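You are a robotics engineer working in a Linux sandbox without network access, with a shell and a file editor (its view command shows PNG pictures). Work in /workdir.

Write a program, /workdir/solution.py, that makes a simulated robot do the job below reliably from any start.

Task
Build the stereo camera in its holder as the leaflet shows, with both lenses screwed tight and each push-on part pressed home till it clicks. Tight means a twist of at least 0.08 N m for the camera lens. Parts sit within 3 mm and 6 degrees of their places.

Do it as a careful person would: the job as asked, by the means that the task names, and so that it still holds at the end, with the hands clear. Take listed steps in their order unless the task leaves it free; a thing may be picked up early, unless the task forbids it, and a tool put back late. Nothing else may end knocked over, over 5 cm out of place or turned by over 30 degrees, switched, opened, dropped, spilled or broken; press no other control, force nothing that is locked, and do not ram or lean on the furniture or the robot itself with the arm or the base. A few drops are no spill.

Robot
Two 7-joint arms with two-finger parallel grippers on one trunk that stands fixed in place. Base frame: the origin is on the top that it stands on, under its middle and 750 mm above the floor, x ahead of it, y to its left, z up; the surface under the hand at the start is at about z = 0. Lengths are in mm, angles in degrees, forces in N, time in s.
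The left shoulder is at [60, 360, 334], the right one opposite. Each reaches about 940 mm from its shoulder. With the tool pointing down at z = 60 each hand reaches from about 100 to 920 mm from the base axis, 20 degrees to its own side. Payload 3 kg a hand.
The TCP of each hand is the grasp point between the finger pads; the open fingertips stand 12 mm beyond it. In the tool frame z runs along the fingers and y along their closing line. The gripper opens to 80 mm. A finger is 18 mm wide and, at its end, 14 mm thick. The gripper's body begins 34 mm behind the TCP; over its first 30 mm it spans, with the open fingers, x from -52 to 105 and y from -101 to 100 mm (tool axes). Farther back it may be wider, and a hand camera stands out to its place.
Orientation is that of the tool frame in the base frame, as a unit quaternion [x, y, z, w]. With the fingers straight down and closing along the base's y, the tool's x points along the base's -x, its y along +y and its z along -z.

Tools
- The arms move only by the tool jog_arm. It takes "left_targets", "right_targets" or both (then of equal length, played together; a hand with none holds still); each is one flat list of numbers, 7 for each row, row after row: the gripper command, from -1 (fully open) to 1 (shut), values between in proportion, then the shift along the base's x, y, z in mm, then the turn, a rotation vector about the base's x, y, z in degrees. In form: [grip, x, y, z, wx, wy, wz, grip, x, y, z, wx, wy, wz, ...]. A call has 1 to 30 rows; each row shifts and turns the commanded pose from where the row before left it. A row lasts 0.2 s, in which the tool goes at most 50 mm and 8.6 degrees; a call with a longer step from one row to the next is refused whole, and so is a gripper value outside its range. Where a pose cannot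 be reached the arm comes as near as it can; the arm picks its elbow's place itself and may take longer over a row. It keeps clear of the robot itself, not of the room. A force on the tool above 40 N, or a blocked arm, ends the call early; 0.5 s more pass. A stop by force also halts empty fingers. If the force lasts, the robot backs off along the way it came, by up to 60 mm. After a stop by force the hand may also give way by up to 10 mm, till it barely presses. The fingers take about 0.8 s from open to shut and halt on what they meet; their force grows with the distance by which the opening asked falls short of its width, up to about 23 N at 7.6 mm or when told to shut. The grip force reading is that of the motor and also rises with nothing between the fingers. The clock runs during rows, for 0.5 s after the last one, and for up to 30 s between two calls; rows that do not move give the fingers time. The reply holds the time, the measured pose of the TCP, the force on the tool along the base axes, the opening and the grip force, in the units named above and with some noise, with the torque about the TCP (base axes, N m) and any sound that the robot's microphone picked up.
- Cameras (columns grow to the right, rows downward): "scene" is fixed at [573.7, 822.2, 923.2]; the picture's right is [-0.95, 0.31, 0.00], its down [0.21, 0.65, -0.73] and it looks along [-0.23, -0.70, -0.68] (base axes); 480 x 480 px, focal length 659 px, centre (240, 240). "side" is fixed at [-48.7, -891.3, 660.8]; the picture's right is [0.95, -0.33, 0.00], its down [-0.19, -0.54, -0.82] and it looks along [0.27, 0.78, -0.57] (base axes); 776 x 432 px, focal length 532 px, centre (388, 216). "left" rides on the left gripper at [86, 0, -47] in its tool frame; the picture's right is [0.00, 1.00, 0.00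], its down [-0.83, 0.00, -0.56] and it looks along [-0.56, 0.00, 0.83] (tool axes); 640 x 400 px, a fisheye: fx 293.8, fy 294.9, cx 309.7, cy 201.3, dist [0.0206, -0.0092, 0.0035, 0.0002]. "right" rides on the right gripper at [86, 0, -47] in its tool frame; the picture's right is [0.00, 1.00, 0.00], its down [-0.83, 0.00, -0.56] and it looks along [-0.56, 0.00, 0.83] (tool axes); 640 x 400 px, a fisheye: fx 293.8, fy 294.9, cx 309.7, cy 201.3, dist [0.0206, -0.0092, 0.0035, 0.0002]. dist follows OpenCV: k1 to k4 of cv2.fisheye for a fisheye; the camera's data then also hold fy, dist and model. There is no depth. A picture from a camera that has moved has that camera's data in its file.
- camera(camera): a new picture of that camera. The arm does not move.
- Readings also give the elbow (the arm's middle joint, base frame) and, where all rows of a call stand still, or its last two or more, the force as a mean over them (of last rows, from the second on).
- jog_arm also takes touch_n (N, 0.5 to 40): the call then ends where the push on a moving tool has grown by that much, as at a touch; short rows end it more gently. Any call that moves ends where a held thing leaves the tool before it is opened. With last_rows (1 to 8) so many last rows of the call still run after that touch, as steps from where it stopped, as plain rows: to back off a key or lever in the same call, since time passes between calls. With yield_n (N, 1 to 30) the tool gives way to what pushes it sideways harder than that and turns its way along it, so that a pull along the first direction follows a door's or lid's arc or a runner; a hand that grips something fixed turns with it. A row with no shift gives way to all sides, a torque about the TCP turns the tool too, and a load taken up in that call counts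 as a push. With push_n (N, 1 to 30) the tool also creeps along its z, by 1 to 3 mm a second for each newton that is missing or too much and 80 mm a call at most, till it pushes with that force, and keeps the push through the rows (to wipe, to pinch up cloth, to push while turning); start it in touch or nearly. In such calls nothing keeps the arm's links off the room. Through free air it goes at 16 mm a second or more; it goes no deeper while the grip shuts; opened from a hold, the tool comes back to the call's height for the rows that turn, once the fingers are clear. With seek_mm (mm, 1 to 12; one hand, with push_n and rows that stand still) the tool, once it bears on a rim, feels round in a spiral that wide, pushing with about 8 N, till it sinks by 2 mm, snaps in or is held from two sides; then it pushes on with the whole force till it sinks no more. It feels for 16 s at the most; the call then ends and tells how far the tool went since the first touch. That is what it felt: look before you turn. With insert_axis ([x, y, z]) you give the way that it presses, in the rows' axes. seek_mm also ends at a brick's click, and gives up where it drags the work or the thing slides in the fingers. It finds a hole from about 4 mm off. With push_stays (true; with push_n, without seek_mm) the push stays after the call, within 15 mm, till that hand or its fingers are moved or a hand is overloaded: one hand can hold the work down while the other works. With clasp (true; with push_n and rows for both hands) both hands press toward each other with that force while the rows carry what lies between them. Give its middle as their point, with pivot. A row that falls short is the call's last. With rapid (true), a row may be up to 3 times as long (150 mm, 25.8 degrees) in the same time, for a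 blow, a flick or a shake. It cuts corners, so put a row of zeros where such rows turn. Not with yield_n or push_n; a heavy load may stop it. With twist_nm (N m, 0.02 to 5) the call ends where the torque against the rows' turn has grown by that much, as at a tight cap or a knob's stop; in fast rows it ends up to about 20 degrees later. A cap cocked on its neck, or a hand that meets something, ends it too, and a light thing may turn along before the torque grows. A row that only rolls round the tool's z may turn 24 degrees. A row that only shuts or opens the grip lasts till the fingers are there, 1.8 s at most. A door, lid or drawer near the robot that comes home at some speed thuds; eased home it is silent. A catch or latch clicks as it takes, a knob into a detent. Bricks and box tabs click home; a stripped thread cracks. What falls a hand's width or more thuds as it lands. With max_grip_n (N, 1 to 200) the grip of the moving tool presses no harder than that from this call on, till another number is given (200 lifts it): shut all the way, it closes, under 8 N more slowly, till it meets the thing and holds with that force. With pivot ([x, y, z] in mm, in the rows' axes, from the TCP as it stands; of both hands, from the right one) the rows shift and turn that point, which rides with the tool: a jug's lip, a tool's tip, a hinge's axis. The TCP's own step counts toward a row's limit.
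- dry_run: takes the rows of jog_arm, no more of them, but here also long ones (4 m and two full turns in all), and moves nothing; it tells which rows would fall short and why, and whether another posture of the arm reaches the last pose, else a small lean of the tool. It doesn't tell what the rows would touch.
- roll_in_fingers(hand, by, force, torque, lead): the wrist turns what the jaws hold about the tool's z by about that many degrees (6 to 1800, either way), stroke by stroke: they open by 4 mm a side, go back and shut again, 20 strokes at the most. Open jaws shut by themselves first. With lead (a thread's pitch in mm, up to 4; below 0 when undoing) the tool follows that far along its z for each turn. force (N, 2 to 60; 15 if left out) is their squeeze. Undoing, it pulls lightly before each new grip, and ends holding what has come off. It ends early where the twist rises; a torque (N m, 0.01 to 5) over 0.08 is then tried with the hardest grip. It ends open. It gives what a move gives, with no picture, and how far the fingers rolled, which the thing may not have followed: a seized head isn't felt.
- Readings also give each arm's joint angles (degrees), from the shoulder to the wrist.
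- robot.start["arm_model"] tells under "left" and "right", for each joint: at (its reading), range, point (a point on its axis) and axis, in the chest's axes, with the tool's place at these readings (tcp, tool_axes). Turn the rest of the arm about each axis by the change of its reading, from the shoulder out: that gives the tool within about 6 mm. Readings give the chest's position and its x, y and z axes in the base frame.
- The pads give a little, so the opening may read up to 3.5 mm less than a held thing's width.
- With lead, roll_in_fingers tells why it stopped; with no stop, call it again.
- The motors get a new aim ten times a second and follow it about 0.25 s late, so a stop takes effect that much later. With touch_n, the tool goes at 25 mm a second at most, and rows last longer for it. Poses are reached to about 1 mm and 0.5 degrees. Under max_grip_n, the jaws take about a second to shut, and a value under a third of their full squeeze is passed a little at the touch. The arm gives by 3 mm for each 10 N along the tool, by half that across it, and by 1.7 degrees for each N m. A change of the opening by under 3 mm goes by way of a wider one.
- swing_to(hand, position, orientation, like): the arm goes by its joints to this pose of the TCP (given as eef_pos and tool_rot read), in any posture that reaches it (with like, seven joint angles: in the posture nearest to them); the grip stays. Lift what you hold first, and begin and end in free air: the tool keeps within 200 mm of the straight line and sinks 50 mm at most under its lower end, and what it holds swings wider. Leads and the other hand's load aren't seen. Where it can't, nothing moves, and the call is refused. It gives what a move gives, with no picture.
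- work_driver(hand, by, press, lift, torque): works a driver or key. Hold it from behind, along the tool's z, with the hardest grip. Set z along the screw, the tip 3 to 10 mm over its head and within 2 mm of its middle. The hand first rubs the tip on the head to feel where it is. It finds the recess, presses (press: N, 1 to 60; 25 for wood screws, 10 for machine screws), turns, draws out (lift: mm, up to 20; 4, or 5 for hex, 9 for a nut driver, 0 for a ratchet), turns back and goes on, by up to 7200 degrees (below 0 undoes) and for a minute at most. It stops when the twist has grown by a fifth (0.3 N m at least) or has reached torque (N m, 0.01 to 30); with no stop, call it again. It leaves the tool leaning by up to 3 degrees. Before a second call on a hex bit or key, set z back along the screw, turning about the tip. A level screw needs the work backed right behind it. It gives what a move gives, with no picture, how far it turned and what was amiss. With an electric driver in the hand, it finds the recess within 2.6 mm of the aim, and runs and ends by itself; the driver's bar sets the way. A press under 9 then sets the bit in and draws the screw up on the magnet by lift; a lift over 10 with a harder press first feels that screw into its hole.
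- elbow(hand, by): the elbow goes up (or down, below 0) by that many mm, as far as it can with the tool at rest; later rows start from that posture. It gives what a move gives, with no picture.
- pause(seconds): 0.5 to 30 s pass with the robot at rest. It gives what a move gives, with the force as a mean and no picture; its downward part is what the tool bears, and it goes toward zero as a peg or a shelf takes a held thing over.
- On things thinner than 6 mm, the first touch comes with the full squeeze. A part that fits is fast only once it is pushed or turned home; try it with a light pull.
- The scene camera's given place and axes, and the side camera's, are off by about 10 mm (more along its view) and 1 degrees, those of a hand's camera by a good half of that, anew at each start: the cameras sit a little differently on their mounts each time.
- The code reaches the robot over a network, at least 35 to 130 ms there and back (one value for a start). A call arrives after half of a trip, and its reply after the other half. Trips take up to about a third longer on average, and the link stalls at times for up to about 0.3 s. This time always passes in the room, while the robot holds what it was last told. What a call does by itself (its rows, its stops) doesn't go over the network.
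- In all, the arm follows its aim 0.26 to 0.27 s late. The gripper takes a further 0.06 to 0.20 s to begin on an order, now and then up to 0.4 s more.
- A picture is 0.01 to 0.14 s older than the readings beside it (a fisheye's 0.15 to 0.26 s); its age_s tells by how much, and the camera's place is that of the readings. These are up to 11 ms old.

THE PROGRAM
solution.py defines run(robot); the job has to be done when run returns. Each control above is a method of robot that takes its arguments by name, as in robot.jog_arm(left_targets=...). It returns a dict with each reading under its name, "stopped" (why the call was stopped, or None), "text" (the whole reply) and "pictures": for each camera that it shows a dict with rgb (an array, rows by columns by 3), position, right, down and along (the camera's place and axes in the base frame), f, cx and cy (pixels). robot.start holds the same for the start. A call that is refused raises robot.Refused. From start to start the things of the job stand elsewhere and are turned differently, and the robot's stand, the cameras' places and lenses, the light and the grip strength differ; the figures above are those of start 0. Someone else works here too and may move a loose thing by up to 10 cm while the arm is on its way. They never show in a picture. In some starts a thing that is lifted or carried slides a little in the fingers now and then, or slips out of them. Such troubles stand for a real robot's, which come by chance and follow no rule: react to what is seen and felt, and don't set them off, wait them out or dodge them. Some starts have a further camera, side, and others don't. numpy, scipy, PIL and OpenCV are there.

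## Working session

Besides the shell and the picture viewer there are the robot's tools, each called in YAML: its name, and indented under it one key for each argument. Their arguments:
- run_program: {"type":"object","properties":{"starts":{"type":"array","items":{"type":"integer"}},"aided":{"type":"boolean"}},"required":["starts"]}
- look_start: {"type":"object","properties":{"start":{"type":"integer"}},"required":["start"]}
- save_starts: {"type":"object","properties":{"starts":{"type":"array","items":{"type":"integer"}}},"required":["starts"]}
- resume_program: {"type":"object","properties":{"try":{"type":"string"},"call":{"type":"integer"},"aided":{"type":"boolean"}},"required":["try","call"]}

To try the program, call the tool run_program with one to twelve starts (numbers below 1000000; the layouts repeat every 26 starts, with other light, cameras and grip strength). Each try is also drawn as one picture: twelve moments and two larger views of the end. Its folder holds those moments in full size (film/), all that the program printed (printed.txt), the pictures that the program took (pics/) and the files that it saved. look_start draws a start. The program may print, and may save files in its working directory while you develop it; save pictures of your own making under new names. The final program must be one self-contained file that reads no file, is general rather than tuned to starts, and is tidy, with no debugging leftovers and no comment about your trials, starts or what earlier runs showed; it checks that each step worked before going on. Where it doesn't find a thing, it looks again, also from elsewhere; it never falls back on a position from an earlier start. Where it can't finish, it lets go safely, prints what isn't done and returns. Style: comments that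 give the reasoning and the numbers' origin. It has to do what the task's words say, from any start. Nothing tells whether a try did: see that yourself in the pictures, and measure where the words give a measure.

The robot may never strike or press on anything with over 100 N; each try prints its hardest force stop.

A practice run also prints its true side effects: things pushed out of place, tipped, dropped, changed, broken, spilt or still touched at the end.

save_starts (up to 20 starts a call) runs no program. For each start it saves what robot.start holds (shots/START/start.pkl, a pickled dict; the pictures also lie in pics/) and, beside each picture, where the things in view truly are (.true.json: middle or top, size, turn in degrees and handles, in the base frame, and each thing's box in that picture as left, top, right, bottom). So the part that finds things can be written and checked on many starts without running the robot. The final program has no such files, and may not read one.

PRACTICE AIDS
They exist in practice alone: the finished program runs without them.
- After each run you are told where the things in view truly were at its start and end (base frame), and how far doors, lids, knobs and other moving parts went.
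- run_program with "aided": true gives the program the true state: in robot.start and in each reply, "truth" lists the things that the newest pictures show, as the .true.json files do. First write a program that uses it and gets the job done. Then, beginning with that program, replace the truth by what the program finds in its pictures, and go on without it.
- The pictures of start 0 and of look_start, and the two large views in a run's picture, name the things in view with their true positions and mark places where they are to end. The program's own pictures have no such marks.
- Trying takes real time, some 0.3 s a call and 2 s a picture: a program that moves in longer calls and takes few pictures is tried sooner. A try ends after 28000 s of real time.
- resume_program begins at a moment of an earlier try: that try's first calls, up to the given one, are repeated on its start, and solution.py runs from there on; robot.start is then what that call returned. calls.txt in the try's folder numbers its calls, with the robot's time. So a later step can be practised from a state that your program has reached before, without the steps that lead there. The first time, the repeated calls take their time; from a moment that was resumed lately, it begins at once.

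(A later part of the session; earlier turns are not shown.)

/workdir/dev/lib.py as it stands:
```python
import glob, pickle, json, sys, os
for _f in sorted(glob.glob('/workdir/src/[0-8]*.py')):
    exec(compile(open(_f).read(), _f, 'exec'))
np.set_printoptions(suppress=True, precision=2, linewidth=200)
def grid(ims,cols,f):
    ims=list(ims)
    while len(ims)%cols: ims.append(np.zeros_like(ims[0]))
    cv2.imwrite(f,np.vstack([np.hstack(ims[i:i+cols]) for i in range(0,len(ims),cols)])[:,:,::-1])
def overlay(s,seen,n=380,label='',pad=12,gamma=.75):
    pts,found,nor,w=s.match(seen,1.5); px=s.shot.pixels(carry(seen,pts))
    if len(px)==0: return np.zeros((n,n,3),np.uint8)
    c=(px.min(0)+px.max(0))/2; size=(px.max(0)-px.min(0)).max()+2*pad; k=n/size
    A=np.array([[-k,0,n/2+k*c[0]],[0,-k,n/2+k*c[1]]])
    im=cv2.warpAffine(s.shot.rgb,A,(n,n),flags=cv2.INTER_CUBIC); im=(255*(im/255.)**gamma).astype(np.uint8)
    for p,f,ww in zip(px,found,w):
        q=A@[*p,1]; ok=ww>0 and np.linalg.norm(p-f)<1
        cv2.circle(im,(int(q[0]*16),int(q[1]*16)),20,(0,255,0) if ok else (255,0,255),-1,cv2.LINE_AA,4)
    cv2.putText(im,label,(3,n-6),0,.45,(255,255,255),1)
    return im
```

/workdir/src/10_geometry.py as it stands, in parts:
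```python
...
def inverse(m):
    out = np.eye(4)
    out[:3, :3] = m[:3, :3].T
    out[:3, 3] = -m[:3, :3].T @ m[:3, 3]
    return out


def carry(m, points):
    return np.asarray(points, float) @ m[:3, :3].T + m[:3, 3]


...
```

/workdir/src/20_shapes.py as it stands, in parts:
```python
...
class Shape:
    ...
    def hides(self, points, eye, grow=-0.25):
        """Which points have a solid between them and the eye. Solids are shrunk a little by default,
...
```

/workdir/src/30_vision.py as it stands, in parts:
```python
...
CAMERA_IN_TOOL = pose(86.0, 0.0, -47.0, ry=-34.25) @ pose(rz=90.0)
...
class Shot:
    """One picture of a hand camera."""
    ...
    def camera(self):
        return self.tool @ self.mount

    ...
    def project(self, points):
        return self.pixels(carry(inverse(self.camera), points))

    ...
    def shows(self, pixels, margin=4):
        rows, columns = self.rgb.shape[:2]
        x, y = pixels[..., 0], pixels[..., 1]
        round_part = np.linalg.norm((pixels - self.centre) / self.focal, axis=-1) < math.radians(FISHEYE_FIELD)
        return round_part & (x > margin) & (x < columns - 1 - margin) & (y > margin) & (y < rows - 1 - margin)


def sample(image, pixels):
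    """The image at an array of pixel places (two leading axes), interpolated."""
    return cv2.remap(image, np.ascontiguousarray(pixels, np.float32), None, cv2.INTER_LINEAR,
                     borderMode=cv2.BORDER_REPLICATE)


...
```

run_program:
  starts: [52,53,54,55,56,57,58,59,60,61,62,64]
  aided: true

```text
start 52: the program ran to its end; ended at 20 s after 13 calls; force stops 0; side effects: none; picture: runs/022_start52/film.png
truly, at the start (base frame, mm): heat sink middle [93.0, 113.0, 7.0], turned -83.0 degrees; image sensor middle [318.0, 108.0, 6.0], turned -102.0 degrees; lens mount middle [416.0, 123.0, 9.0], turned -89.0 degrees; image sensor middle [342.0, 186.0, 6.0], turned -89.0 degrees; lens mount middle [434.0, 181.0, 9.0], turned -98.0 degrees; tracking marker middle [430.0, -411.0, 25.0], turned -97.0 degrees; tracking marker middle [426.0, -447.0, 25.0], turned -97.0 degrees; tracking marker middle [422.0, -483.0, 25.0], turned -97.0 degrees; tracking marker middle [418.0, -519.0, 25.0], turned -97.0 degrees; processor module middle [226.0, 110.0, 10.0], turned -108.0 degrees; pattern projector middle [142.0, 258.0, 17.0], turned -117.0 degrees; camera lens middle [444.0, -297.0, 29.0], turned -97.0 degrees; camera lens middle [437.0, -357.0, 29.0], turned -97.0 degrees; camera cover middle [411.0, -52.0, 22.0], turned -95.0 degrees; lens hood middle [300.0, -329.0, 15.0], turned -84.0 degrees; work lamp middle [327.0, -252.0, 9.0], turned -98.0 degrees
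truly, at the end (base frame, mm): heat sink middle [93.0, 113.0, 7.0], turned -83.0 degrees; image sensor middle [318.0, 108.0, 6.0], turned -102.0 degrees; lens mount middle [416.0, 123.0, 9.0], turned -89.0 degrees; image sensor middle [342.0, 186.0, 6.0], turned -89.0 degrees; lens mount middle [434.0, 181.0, 9.0], turned -98.0 degrees; tracking marker middle [430.0, -411.0, 25.0], turned -97.0 degrees; tracking marker middle [426.0, -447.0, 25.0], turned -97.0 degrees; tracking marker middle [422.0, -483.0, 25.0], turned -97.0 degrees; tracking marker middle [418.0, -519.0, 25.0], turned -97.0 degrees; processor module middle [226.0, 110.0, 10.0], turned -108.0 degrees; pattern projector middle [142.0, 258.0, 17.0], turned -117.0 degrees; camera lens middle [444.0, -297.0, 29.0], turned -97.0 degrees; camera lens middle [437.0, -357.0, 29.0], turned -97.0 degrees; camera cover middle [411.0, -52.0, 22.0], turned -95.0 degrees; lens hood middle [300.0, -329.0, 15.0], turned -84.0 degrees; work lamp middle [327.0, -252.0, 9.0], turned -98.0 degrees

start 53: the program ran to its end; ended at 18 s after 13 calls; force stops 0; side effects: none; picture: runs/022_start53/film.png
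truly, at the start (base frame, mm): heat sink middle [135.0, 547.0, 7.0], turned -96.0 degrees; image sensor middle [259.0, 432.0, 6.0], turned -91.0 degrees; lens mount middle [372.0, 424.0, 9.0], turned -93.0 degrees; image sensor middle [325.0, 544.0, 6.0], turned -84.0 degrees; lens mount middle [355.0, 482.0, 9.0], turned -83.0 degrees; tracking marker middle [422.0, -100.0, 25.0], turned -90.0 degrees; tracking marker middle [422.0, -136.0, 25.0], turned -90.0 degrees; tracking marker middle [422.0, -172.0, 25.0], turned -90.0 degrees; tracking marker middle [422.0, -208.0, 25.0], turned -90.0 degrees; processor module middle [181.0, 400.0, 10.0], turned -126.0 degrees; pattern projector middle [233.0, 587.0, 17.0], turned -67.0 degrees; camera lens middle [422.0, 15.0, 29.0], turned -90.0 degrees; camera lens middle [422.0, -45.0, 29.0], turned -90.0 degrees; camera cover middle [350.0, 237.0, 22.0], turned -91.0 degrees; lens hood middle [157.0, 53.0, 15.0], turned -87.0 degrees; work lamp middle [154.0, -29.0, 9.0], turned -86.0 degrees
truly, at the end (base frame, mm): heat sink middle [135.0, 547.0, 7.0], turned -96.0 degrees; image sensor middle [259.0, 432.0, 6.0], turned -91.0 degrees; lens mount middle [372.0, 424.0, 9.0], turned -93.0 degrees; image sensor middle [325.0, 544.0, 6.0], turned -84.0 degrees; lens mount middle [355.0, 482.0, 9.0], turned -83.0 degrees; tracking marker middle [422.0, -100.0, 25.0], turned -90.0 degrees; tracking marker middle [422.0, -136.0, 25.0], turned -90.0 degrees; tracking marker middle [422.0, -172.0, 25.0], turned -90.0 degrees; tracking marker middle [422.0, -208.0, 25.0], turned -90.0 degrees; processor module middle [181.0, 400.0, 10.0], turned -126.0 degrees; pattern projector middle [233.0, 587.0, 17.0], turned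 -67.0 degrees; camera lens middle [422.0, 15.0, 29.0], turned -90.0 degrees; camera lens middle [422.0, -45.0, 29.0], turned -90.0 degrees; camera cover middle [350.0, 237.0, 22.0], turned -91.0 degrees; lens hood middle [157.0, 53.0, 15.0], turned -87.0 degrees; work lamp middle [154.0, -29.0, 9.0], turned -86.0 degrees

start 54: the program ran to its end; ended at 19 s after 13 calls; force stops 0; side effects: none; picture: runs/022_start54/film.png
truly, at the start (base frame, mm): heat sink middle [283.0, 266.0, 7.0], turned -114.0 degrees; image sensor middle [212.0, 137.0, 6.0], turned -59.0 degrees; lens mount middle [377.0, 152.0, 9.0], turned -92.0 degrees; image sensor middle [283.0, 168.0, 6.0], turned -98.0 degrees; lens mount middle [353.0, 263.0, 9.0], turned -66.0 degrees; tracking marker middle [405.0, -383.0, 25.0], turned -94.0 degrees; tracking marker middle [403.0, -419.0, 25.0], turned -94.0 degrees; tracking marker middle [400.0, -455.0, 25.0], turned -94.0 degrees; tracking marker middle [397.0, -491.0, 25.0], turned -94.0 degrees; processor module middle [99.0, 100.0, 10.0], turned -60.0 degrees; pattern projector middle [160.0, 245.0, 17.0], turned -117.0 degrees; camera lens middle [414.0, -269.0, 29.0], turned -94.0 degrees; camera lens middle [409.0, -329.0, 29.0], turned -94.0 degrees; camera cover middle [353.0, -52.0, 22.0], turned -82.0 degrees; lens hood middle [270.0, -341.0, 15.0], turned -70.0 degrees; work lamp middle [346.0, -288.0, 9.0], turned -69.0 degrees
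truly, at the end (base frame, mm): heat sink middle [283.0, 266.0, 7.0], turned -114.0 degrees; image sensor middle [212.0, 137.0, 6.0], turned -59.0 degrees; lens mount middle [377.0, 152.0, 9.0], turned -92.0 degrees; image sensor middle [283.0, 168.0, 6.0], turned -98.0 degrees; lens mount middle [353.0, 263.0, 9.0], turned -66.0 degrees; tracking marker middle [405.0, -383.0, 25.0], turned -94.0 degrees; tracking marker middle [403.0, -419.0, 25.0], turned -94.0 degrees; tracking marker middle [400.0, -455.0, 25.0], turned -94.0 degrees; tracking marker middle [397.0, -491.0, 25.0], turned -94.0 degrees; processor module middle [99.0, 100.0, 10.0], turned -60.0 degrees; pattern projector middle [160.0, 245.0, 17.0], turned -117.0 degrees; camera lens middle [414.0, -269.0, 29.0], turned -94.0 degrees; camera lens middle [409.0, -329.0, 29.0], turned -94.0 degrees; camera cover middle [353.0, -52.0, 22.0], turned -82.0 degrees; lens hood middle [270.0, -341.0, 15.0], turned -70.0 degrees; work lamp middle [346.0, -288.0, 9.0], turned -69.0 degrees

start 55: the program ran to its end; ended at 18 s after 13 calls; force stops 0; side effects: none; picture: runs/022_start55/film.png
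truly, at the start (base frame, mm): heat sink middle [140.0, 227.0, 7.0], turned -69.0 degrees; image sensor middle [251.0, 126.0, 6.0], turned -114.0 degrees; lens mount middle [365.0, 120.0, 9.0], turned -68.0 degrees; image sensor middle [279.0, 252.0, 6.0], turned -83.0 degrees; lens mount middle [359.0, 219.0, 9.0], turned -118.0 degrees; tracking marker middle [439.0, -335.0, 25.0], turned -90.0 degrees; tracking marker middle [439.0, -371.0, 25.0], turned -90.0 degrees; tracking marker middle [439.0, -407.0, 25.0], turned -90.0 degrees; tracking marker middle [439.0, -443.0, 25.0], turned -90.0 degrees; processor module middle [127.0, 134.0, 10.0], turned -64.0 degrees; pattern projector middle [240.0, 197.0, 17.0], turned -56.0 degrees; camera lens middle [440.0, -220.0, 29.0], turned -90.0 degrees; camera lens middle [440.0, -280.0, 29.0], turned -90.0 degrees; camera cover middle [363.0, -91.0, 22.0], turned -92.0 degrees; lens hood middle [346.0, -293.0, 15.0], turned -68.0 degrees; work lamp middle [112.0, -242.0, 9.0], turned -69.0 degrees
truly, at the end (base frame, mm): heat sink middle [140.0, 227.0, 7.0], turned -69.0 degrees; image sensor middle [251.0, 126.0, 6.0], turned -114.0 degrees; lens mount middle [365.0, 120.0, 9.0], turned -68.0 degrees; image sensor middle [279.0, 252.0, 6.0], turned -83.0 degrees; lens mount middle [359.0, 219.0, 9.0], turned -118.0 degrees; tracking marker middle [439.0, -335.0, 25.0], turned -90.0 degrees; tracking marker middle [439.0, -371.0, 25.0], turned -90.0 degrees; tracking marker middle [439.0, -407.0, 25.0], turned -90.0 degrees; tracking marker middle [439.0, -443.0, 25.0], turned -90.0 degrees; processor module middle [127.0, 134.0, 10.0], turned -64.0 degrees; pattern projector middle [240.0, 197.0, 17.0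], turned -56.0 degrees; camera lens middle [440.0, -220.0, 29.0], turned -90.0 degrees; camera lens middle [440.0, -280.0, 29.0], turned -90.0 degrees; camera cover middle [363.0, -91.0, 22.0], turned -92.0 degrees; lens hood middle [346.0, -293.0, 15.0], turned -68.0 degrees; work lamp middle [112.0, -242.0, 9.0], turned -69.0 degrees

start 56: the program ran to its end; ended at 19 s after 13 calls; force stops 0; side effects: none; picture: runs/022_start56/film.png
truly, at the start (base frame, mm): heat sink middle [54.0, 102.0, 7.0], turned -93.0 degrees; image sensor middle [258.0, 58.0, 6.0], turned -95.0 degrees; lens mount middle [373.0, 105.0, 9.0], turned -96.0 degrees; image sensor middle [123.0, 172.0, 6.0], turned -120.0 degrees; lens mount middle [347.0, 192.0, 9.0], turned -105.0 degrees; tracking marker middle [324.0, -464.0, 25.0], turned -95.0 degrees; tracking marker middle [321.0, -500.0, 25.0], turned -95.0 degrees; tracking marker middle [318.0, -535.0, 25.0], turned -95.0 degrees; tracking marker middle [314.0, -571.0, 25.0], turned -95.0 degrees; processor module middle [137.0, 82.0, 10.0], turned -111.0 degrees; pattern projector middle [33.0, 211.0, 17.0], turned -66.0 degrees; camera lens middle [334.0, -349.0, 29.0], turned -95.0 degrees; camera lens middle [329.0, -409.0, 29.0], turned -95.0 degrees; camera cover middle [340.0, -129.0, 22.0], turned -75.0 degrees; lens hood middle [237.0, -391.0, 15.0], turned -86.0 degrees; work lamp middle [156.0, -432.0, 9.0], turned -108.0 degrees
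truly, at the end (base frame, mm): heat sink middle [54.0, 102.0, 7.0], turned -93.0 degrees; image sensor middle [258.0, 58.0, 6.0], turned -95.0 degrees; lens mount middle [373.0, 105.0, 9.0], turned -96.0 degrees; image sensor middle [123.0, 172.0, 6.0], turned -120.0 degrees; lens mount middle [347.0, 192.0, 9.0], turned -105.0 degrees; tracking marker middle [324.0, -464.0, 25.0], turned -95.0 degrees; tracking marker middle [321.0, -500.0, 25.0], turned -95.0 degrees; tracking marker middle [318.0, -535.0, 25.0], turned -95.0 degrees; tracking marker middle [314.0, -571.0, 25.0], turned -95.0 degrees; processor module middle [137.0, 82.0, 10.0], turned -111.0 degrees; pattern projector middle [33.0, 211.0, 17.0], turned -66.0 degrees; camera lens middle [334.0, -349.0, 29.0], turned -95.0 degrees; camera lens middle [329.0, -409.0, 29.0], turned -95.0 degrees; camera cover middle [340.0, -129.0, 22.0], turned -75.0 degrees; lens hood middle [237.0, -391.0, 15.0], turned -86.0 degrees; work lamp middle [156.0, -432.0, 9.0], turned -108.0 degrees

start 57: the program ran to its end; ended at 20 s after 13 calls; force stops 0; side effects: none; picture: runs/022_start57/film.png
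truly, at the start (base frame, mm): heat sink middle [149.0, 206.0, 7.0], turned -113.0 degrees; image sensor middle [309.0, 119.0, 6.0], turned -101.0 degrees; lens mount middle [402.0, 142.0, 9.0], turned -113.0 degrees; image sensor middle [258.0, 228.0, 6.0], turned -111.0 degrees; lens mount middle [353.0, 217.0, 9.0], turned -97.0 degrees; tracking marker middle [381.0, -450.0, 25.0], turned -85.0 degrees; tracking marker middle [385.0, -485.0, 25.0], turned -85.0 degrees; tracking marker middle [388.0, -521.0, 25.0], turned -85.0 degrees; tracking marker middle [391.0, -557.0, 25.0], turned -85.0 degrees; processor module middle [170.0, 84.0, 10.0], turned -125.0 degrees; pattern projector middle [194.0, 298.0, 17.0], turned -98.0 degrees; camera lens middle [371.0, -335.0, 29.0], turned -85.0 degrees; camera lens middle [377.0, -395.0, 29.0], turned -85.0 degrees; camera cover middle [415.0, -51.0, 22.0], turned -79.0 degrees; lens hood middle [292.0, -336.0, 15.0], turned -110.0 degrees; work lamp middle [134.0, -260.0, 9.0], turned -113.0 degrees
truly, at the end (base frame, mm): heat sink middle [149.0, 206.0, 7.0], turned -113.0 degrees; image sensor middle [309.0, 119.0, 6.0], turned -101.0 degrees; lens mount middle [402.0, 142.0, 9.0], turned -113.0 degrees; image sensor middle [258.0, 228.0, 6.0], turned -111.0 degrees; lens mount middle [353.0, 217.0, 9.0], turned -97.0 degrees; tracking marker middle [381.0, -450.0, 25.0], turned -85.0 degrees; tracking marker middle [385.0, -485.0, 25.0], turned -85.0 degrees; tracking marker middle [388.0, -521.0, 25.0], turned -85.0 degrees; tracking marker middle [391.0, -557.0, 25.0], turned -85.0 degrees; processor module middle [170.0, 84.0, 10.0], turned -125.0 degrees; pattern projector middle [194.0, 298.0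, 17.0], turned -98.0 degrees; camera lens middle [371.0, -335.0, 29.0], turned -85.0 degrees; camera lens middle [377.0, -395.0, 29.0], turned -85.0 degrees; camera cover middle [415.0, -51.0, 22.0], turned -79.0 degrees; lens hood middle [292.0, -336.0, 15.0], turned -110.0 degrees; work lamp middle [134.0, -260.0, 9.0], turned -113.0 degrees

start 58: the program ran to its end; ended at 18 s after 13 calls; force stops 0; side effects: none; picture: runs/022_start58/film.png
truly, at the start (base frame, mm): heat sink middle [232.0, 332.0, 7.0], turned -70.0 degrees; image sensor middle [294.0, 216.0, 6.0], turned -96.0 degrees; lens mount middle [358.0, 232.0, 9.0], turned -80.0 degrees; image sensor middle [296.0, 281.0, 6.0], turned -81.0 degrees; lens mount middle [351.0, 361.0, 9.0], turned -93.0 degrees; tracking marker middle [365.0, -308.0, 25.0], turned -91.0 degrees; tracking marker middle [364.0, -344.0, 25.0], turned -91.0 degrees; tracking marker middle [364.0, -380.0, 25.0], turned -91.0 degrees; tracking marker middle [363.0, -416.0, 25.0], turned -91.0 degrees; processor module middle [225.0, 213.0, 10.0], turned -110.0 degrees; pattern projector middle [238.0, 383.0, 17.0], turned -62.0 degrees; camera lens middle [367.0, -193.0, 29.0], turned -91.0 degrees; camera lens middle [366.0, -253.0, 29.0], turned -91.0 degrees; camera cover middle [353.0, 16.0, 22.0], turned -95.0 degrees; lens hood middle [265.0, -238.0, 15.0], turned -101.0 degrees; work lamp middle [165.0, -233.0, 9.0], turned -57.0 degrees
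truly, at the end (base frame, mm): heat sink middle [232.0, 332.0, 7.0], turned -70.0 degrees; image sensor middle [294.0, 216.0, 6.0], turned -96.0 degrees; lens mount middle [358.0, 232.0, 9.0], turned -80.0 degrees; image sensor middle [296.0, 281.0, 6.0], turned -81.0 degrees; lens mount middle [351.0, 361.0, 9.0], turned -93.0 degrees; tracking marker middle [365.0, -308.0, 25.0], turned -91.0 degrees; tracking marker middle [364.0, -344.0, 25.0], turned -91.0 degrees; tracking marker middle [364.0, -380.0, 25.0], turned -91.0 degrees; tracking marker middle [363.0, -416.0, 25.0], turned -91.0 degrees; processor module middle [225.0, 213.0, 10.0], turned -110.0 degrees; pattern projector middle [238.0, 383.0, 17.0], turned -62.0 degrees; camera lens middle [367.0, -193.0, 29.0], turned -91.0 degrees; camera lens middle [366.0, -253.0, 29.0], turned -91.0 degrees; camera cover middle [353.0, 16.0, 22.0], turned -95.0 degrees; lens hood middle [265.0, -238.0, 15.0], turned -101.0 degrees; work lamp middle [165.0, -233.0, 9.0], turned -57.0 degrees

start 59: the program ran to its end; ended at 18 s after 13 calls; force stops 0; side effects: none; picture: runs/022_start59/film.png
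truly, at the start (base frame, mm): heat sink middle [89.0, 213.0, 7.0], turned -82.0 degrees; image sensor middle [300.0, 213.0, 6.0], turned -106.0 degrees; lens mount middle [368.0, 235.0, 9.0], turned -62.0 degrees; image sensor middle [275.0, 352.0, 6.0], turned -91.0 degrees; lens mount middle [419.0, 338.0, 9.0], turned -62.0 degrees; tracking marker middle [370.0, -305.0, 25.0], turned -90.0 degrees; tracking marker middle [370.0, -341.0, 25.0], turned -90.0 degrees; tracking marker middle [370.0, -377.0, 25.0], turned -90.0 degrees; tracking marker middle [370.0, -413.0, 25.0], turned -90.0 degrees; processor module middle [85.0, 125.0, 10.0], turned -58.0 degrees; pattern projector middle [257.0, 404.0, 17.0], turned -95.0 degrees; camera lens middle [371.0, -190.0, 29.0], turned -90.0 degrees; camera lens middle [371.0, -250.0, 29.0], turned -90.0 degrees; camera cover middle [369.0, 34.0, 22.0], turned -91.0 degrees; lens hood middle [276.0, -257.0, 15.0], turned -107.0 degrees; work lamp middle [89.0, -147.0, 9.0], turned -72.0 degrees
truly, at the end (base frame, mm): heat sink middle [89.0, 213.0, 7.0], turned -82.0 degrees; image sensor middle [300.0, 213.0, 6.0], turned -106.0 degrees; lens mount middle [368.0, 235.0, 9.0], turned -62.0 degrees; image sensor middle [275.0, 352.0, 6.0], turned -91.0 degrees; lens mount middle [419.0, 338.0, 9.0], turned -62.0 degrees; tracking marker middle [370.0, -305.0, 25.0], turned -90.0 degrees; tracking marker middle [370.0, -341.0, 25.0], turned -90.0 degrees; tracking marker middle [370.0, -377.0, 25.0], turned -90.0 degrees; tracking marker middle [370.0, -413.0, 25.0], turned -90.0 degrees; processor module middle [85.0, 125.0, 10.0], turned -58.0 degrees; pattern projector middle [257.0, 404.0, 17.0], turned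 -95.0 degrees; camera lens middle [371.0, -190.0, 29.0], turned -90.0 degrees; camera lens middle [371.0, -250.0, 29.0], turned -90.0 degrees; camera cover middle [369.0, 34.0, 22.0], turned -91.0 degrees; lens hood middle [276.0, -257.0, 15.0], turned -107.0 degrees; work lamp middle [89.0, -147.0, 9.0], turned -72.0 degrees

start 60: the program ran to its end; ended at 18 s after 13 calls; force stops 0; side effects: none; picture: runs/022_start60/film.png
truly, at the start (base frame, mm): heat sink middle [158.0, 256.0, 7.0], turned -114.0 degrees; image sensor middle [323.0, 146.0, 6.0], turned -100.0 degrees; lens mount middle [439.0, 165.0, 9.0], turned -94.0 degrees; image sensor middle [333.0, 212.0, 6.0], turned -55.0 degrees; lens mount middle [369.0, 284.0, 9.0], turned -56.0 degrees; tracking marker middle [385.0, -395.0, 25.0], turned -84.0 degrees; tracking marker middle [389.0, -431.0, 25.0], turned -84.0 degrees; tracking marker middle [393.0, -467.0, 25.0], turned -84.0 degrees; tracking marker middle [397.0, -503.0, 25.0], turned -84.0 degrees; processor module middle [85.0, 134.0, 10.0], turned -82.0 degrees; pattern projector middle [77.0, 218.0, 17.0], turned -67.0 degrees; camera lens middle [372.0, -281.0, 29.0], turned -84.0 degrees; camera lens middle [379.0, -341.0, 29.0], turned -84.0 degrees; camera cover middle [418.0, -41.0, 22.0], turned -82.0 degrees; lens hood middle [268.0, -305.0, 15.0], turned -89.0 degrees; work lamp middle [339.0, -161.0, 9.0], turned -103.0 degrees
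truly, at the end (base frame, mm): heat sink middle [158.0, 256.0, 7.0], turned -114.0 degrees; image sensor middle [323.0, 146.0, 6.0], turned -100.0 degrees; lens mount middle [439.0, 165.0, 9.0], turned -94.0 degrees; image sensor middle [333.0, 212.0, 6.0], turned -55.0 degrees; lens mount middle [369.0, 284.0, 9.0], turned -56.0 degrees; tracking marker middle [385.0, -395.0, 25.0], turned -84.0 degrees; tracking marker middle [389.0, -431.0, 25.0], turned -84.0 degrees; tracking marker middle [393.0, -467.0, 25.0], turned -84.0 degrees; tracking marker middle [397.0, -503.0, 25.0], turned -84.0 degrees; processor module middle [85.0, 134.0, 10.0], turned -82.0 degrees; pattern projector middle [77.0, 218.0, 17.0], turned -67.0 degrees; camera lens middle [372.0, -281.0, 29.0], turned -84.0 degrees; camera lens middle [379.0, -341.0, 29.0], turned -84.0 degrees; camera cover middle [418.0, -41.0, 22.0], turned -82.0 degrees; lens hood middle [268.0, -305.0, 15.0], turned -89.0 degrees; work lamp middle [339.0, -161.0, 9.0], turned -103.0 degrees

start 61: the program ran to its end; ended at 19 s after 13 calls; force stops 0; side effects: none; picture: runs/022_start61/film.png
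truly, at the start (base frame, mm): heat sink middle [177.0, 240.0, 7.0], turned -113.0 degrees; image sensor middle [250.0, 115.0, 6.0], turned -87.0 degrees; lens mount middle [374.0, 118.0, 9.0], turned -104.0 degrees; image sensor middle [259.0, 261.0, 6.0], turned -70.0 degrees; lens mount middle [352.0, 185.0, 9.0], turned -91.0 degrees; tracking marker middle [441.0, -387.0, 25.0], turned -86.0 degrees; tracking marker middle [443.0, -423.0, 25.0], turned -86.0 degrees; tracking marker middle [446.0, -459.0, 25.0], turned -86.0 degrees; tracking marker middle [449.0, -495.0, 25.0], turned -86.0 degrees; processor module middle [119.0, 146.0, 10.0], turned -68.0 degrees; pattern projector middle [268.0, 172.0, 17.0], turned -78.0 degrees; camera lens middle [432.0, -273.0, 29.0], turned -86.0 degrees; camera lens middle [436.0, -333.0, 29.0], turned -86.0 degrees; camera cover middle [388.0, -62.0, 22.0], turned -86.0 degrees; lens hood middle [347.0, -252.0, 15.0], turned -98.0 degrees; work lamp middle [177.0, -291.0, 9.0], turned -80.0 degrees
truly, at the end (base frame, mm): heat sink middle [177.0, 240.0, 7.0], turned -113.0 degrees; image sensor middle [250.0, 115.0, 6.0], turned -87.0 degrees; lens mount middle [374.0, 118.0, 9.0], turned -104.0 degrees; image sensor middle [259.0, 261.0, 6.0], turned -70.0 degrees; lens mount middle [352.0, 185.0, 9.0], turned -91.0 degrees; tracking marker middle [441.0, -387.0, 25.0], turned -86.0 degrees; tracking marker middle [443.0, -423.0, 25.0], turned -86.0 degrees; tracking marker middle [446.0, -459.0, 25.0], turned -86.0 degrees; tracking marker middle [449.0, -495.0, 25.0], turned -86.0 degrees; processor module middle [119.0, 146.0, 10.0], turned -68.0 degrees; pattern projector middle [268.0, 172.0, 17.0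], turned -78.0 degrees; camera lens middle [432.0, -273.0, 29.0], turned -86.0 degrees; camera lens middle [436.0, -333.0, 29.0], turned -86.0 degrees; camera cover middle [388.0, -62.0, 22.0], turned -86.0 degrees; lens hood middle [347.0, -252.0, 15.0], turned -98.0 degrees; work lamp middle [177.0, -291.0, 9.0], turned -80.0 degrees

start 62: the program ran to its end; ended at 19 s after 13 calls; force stops 0; side effects: none; picture: runs/022_start62/film.png
truly, at the start (base frame, mm): heat sink middle [176.0, 525.0, 7.0], turned -103.0 degrees; image sensor middle [296.0, 443.0, 6.0], turned -110.0 degrees; lens mount middle [365.0, 434.0, 9.0], turned -79.0 degrees; image sensor middle [249.0, 517.0, 6.0], turned -114.0 degrees; lens mount middle [349.0, 527.0, 9.0], turned -83.0 degrees; tracking marker middle [354.0, -144.0, 25.0], turned -92.0 degrees; tracking marker middle [353.0, -180.0, 25.0], turned -92.0 degrees; tracking marker middle [352.0, -216.0, 25.0], turned -92.0 degrees; tracking marker middle [351.0, -252.0, 25.0], turned -92.0 degrees; processor module middle [171.0, 424.0, 10.0], turned -119.0 degrees; pattern projector middle [222.0, 624.0, 17.0], turned -59.0 degrees; camera lens middle [358.0, -29.0, 29.0], turned -92.0 degrees; camera lens middle [356.0, -89.0, 29.0], turned -92.0 degrees; camera cover middle [359.0, 250.0, 22.0], turned -88.0 degrees; lens hood middle [275.0, -30.0, 15.0], turned -103.0 degrees; work lamp middle [73.0, -43.0, 9.0], turned -129.0 degrees
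truly, at the end (base frame, mm): heat sink middle [176.0, 525.0, 7.0], turned -103.0 degrees; image sensor middle [296.0, 443.0, 6.0], turned -110.0 degrees; lens mount middle [365.0, 434.0, 9.0], turned -79.0 degrees; image sensor middle [249.0, 517.0, 6.0], turned -114.0 degrees; lens mount middle [349.0, 527.0, 9.0], turned -83.0 degrees; tracking marker middle [354.0, -144.0, 25.0], turned -92.0 degrees; tracking marker middle [353.0, -180.0, 25.0], turned -92.0 degrees; tracking marker middle [352.0, -216.0, 25.0], turned -92.0 degrees; tracking marker middle [351.0, -252.0, 25.0], turned -92.0 degrees; processor module middle [171.0, 424.0, 10.0], turned -119.0 degrees; pattern projector middle [222.0, 624.0, 17.0], turned -59.0 degrees; camera lens middle [358.0, -29.0, 29.0], turned -92.0 degrees; camera lens middle [356.0, -89.0, 29.0], turned -92.0 degrees; camera cover middle [359.0, 250.0, 22.0], turned -88.0 degrees; lens hood middle [275.0, -30.0, 15.0], turned -103.0 degrees; work lamp middle [73.0, -43.0, 9.0], turned -129.0 degrees

start 64: the program ran to its end; ended at 20 s after 13 calls; force stops 0; side effects: none; picture: runs/022_start64/film.png
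truly, at the start (base frame, mm): heat sink middle [174.0, 531.0, 7.0], turned -56.0 degrees; image sensor middle [271.0, 430.0, 6.0], turned -98.0 degrees; lens mount middle [360.0, 440.0, 9.0], turned -87.0 degrees; image sensor middle [258.0, 519.0, 6.0], turned -66.0 degrees; lens mount middle [350.0, 545.0, 9.0], turned -89.0 degrees; tracking marker middle [424.0, -101.0, 25.0], turned -75.0 degrees; tracking marker middle [434.0, -135.0, 25.0], turned -75.0 degrees; tracking marker middle [443.0, -170.0, 25.0], turned -75.0 degrees; tracking marker middle [453.0, -205.0, 25.0], turned -75.0 degrees; processor module middle [176.0, 406.0, 10.0], turned -93.0 degrees; pattern projector middle [188.0, 473.0, 17.0], turned -68.0 degrees; camera lens middle [394.0, 10.0, 29.0], turned -75.0 degrees; camera lens middle [409.0, -48.0, 29.0], turned -75.0 degrees; camera cover middle [372.0, 249.0, 22.0], turned -90.0 degrees; lens hood middle [282.0, -31.0, 15.0], turned -103.0 degrees; work lamp middle [81.0, 49.0, 9.0], turned -121.0 degrees
truly, at the end (base frame, mm): heat sink middle [174.0, 531.0, 7.0], turned -56.0 degrees; image sensor middle [271.0, 430.0, 6.0], turned -98.0 degrees; lens mount middle [360.0, 440.0, 9.0], turned -87.0 degrees; image sensor middle [258.0, 519.0, 6.0], turned -66.0 degrees; lens mount middle [350.0, 545.0, 9.0], turned -89.0 degrees; tracking marker middle [424.0, -101.0, 25.0], turned -75.0 degrees; tracking marker middle [434.0, -135.0, 25.0], turned -75.0 degrees; tracking marker middle [443.0, -170.0, 25.0], turned -75.0 degrees; tracking marker middle [453.0, -205.0, 25.0], turned -75.0 degrees; processor module middle [176.0, 406.0, 10.0], turned -93.0 degrees; pattern projector middle [188.0, 473.0, 17.0], turned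 -68.0 degrees; camera lens middle [394.0, 10.0, 29.0], turned -75.0 degrees; camera lens middle [409.0, -48.0, 29.0], turned -75.0 degrees; camera cover middle [372.0, 249.0, 22.0], turned -90.0 degrees; lens hood middle [282.0, -31.0, 15.0], turned -103.0 degrees; work lamp middle [81.0, 49.0, 9.0], turned -121.0 degrees
```

```bash
cd /workdir; cat > dev/t2.py <<'E'
exec(open('/workdir/dev/lib.py').read())
def load(d):
    log,tr=pickle.load(open(d+'/log.pkl','rb'))
    return [Shot(l[2],l[3],CAMERA_IN_TOOL) for l in log if l[0]=='s'],tr
if __name__=='__main__':
    ims=[]
    X,Y=np.meshgrid(np.arange(620,-60,-1.),np.arange(700,-660,-1.),indexing='ij')
    P=np.stack([X,Y,0*X],-1)
    for d in sorted(glob.glob('runs/022_*'))[:12]:
        shots,tr=load(d)
        out=np.zeros(X.shape+(3,),np.uint8); best=np.full(X.shape,1e9)
        for sh in shots:
            px=sh.project(P.reshape(-1,3)).reshape(*X.shape,2)
            dist=np.abs(Y-sh.camera[1,3])+1e4*~sh.shows(px)+1e4*sh.fingers.hides(carry(inverse(sh.tool),P.reshape(-1,3)),sh.mount[:3,3],1).reshape(X.shape)
            m=dist<best; out[m]=sample(sh.rgb,px)[m]; best=np.minimum(best,dist)
        ims.append(cv2.resize(out,None,fx=.5,fy=.5,interpolation=cv2.INTER_AREA))
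    grid(ims,3,'v/m.png')
E
python dev/t2.py
```

```text
(no output)
```

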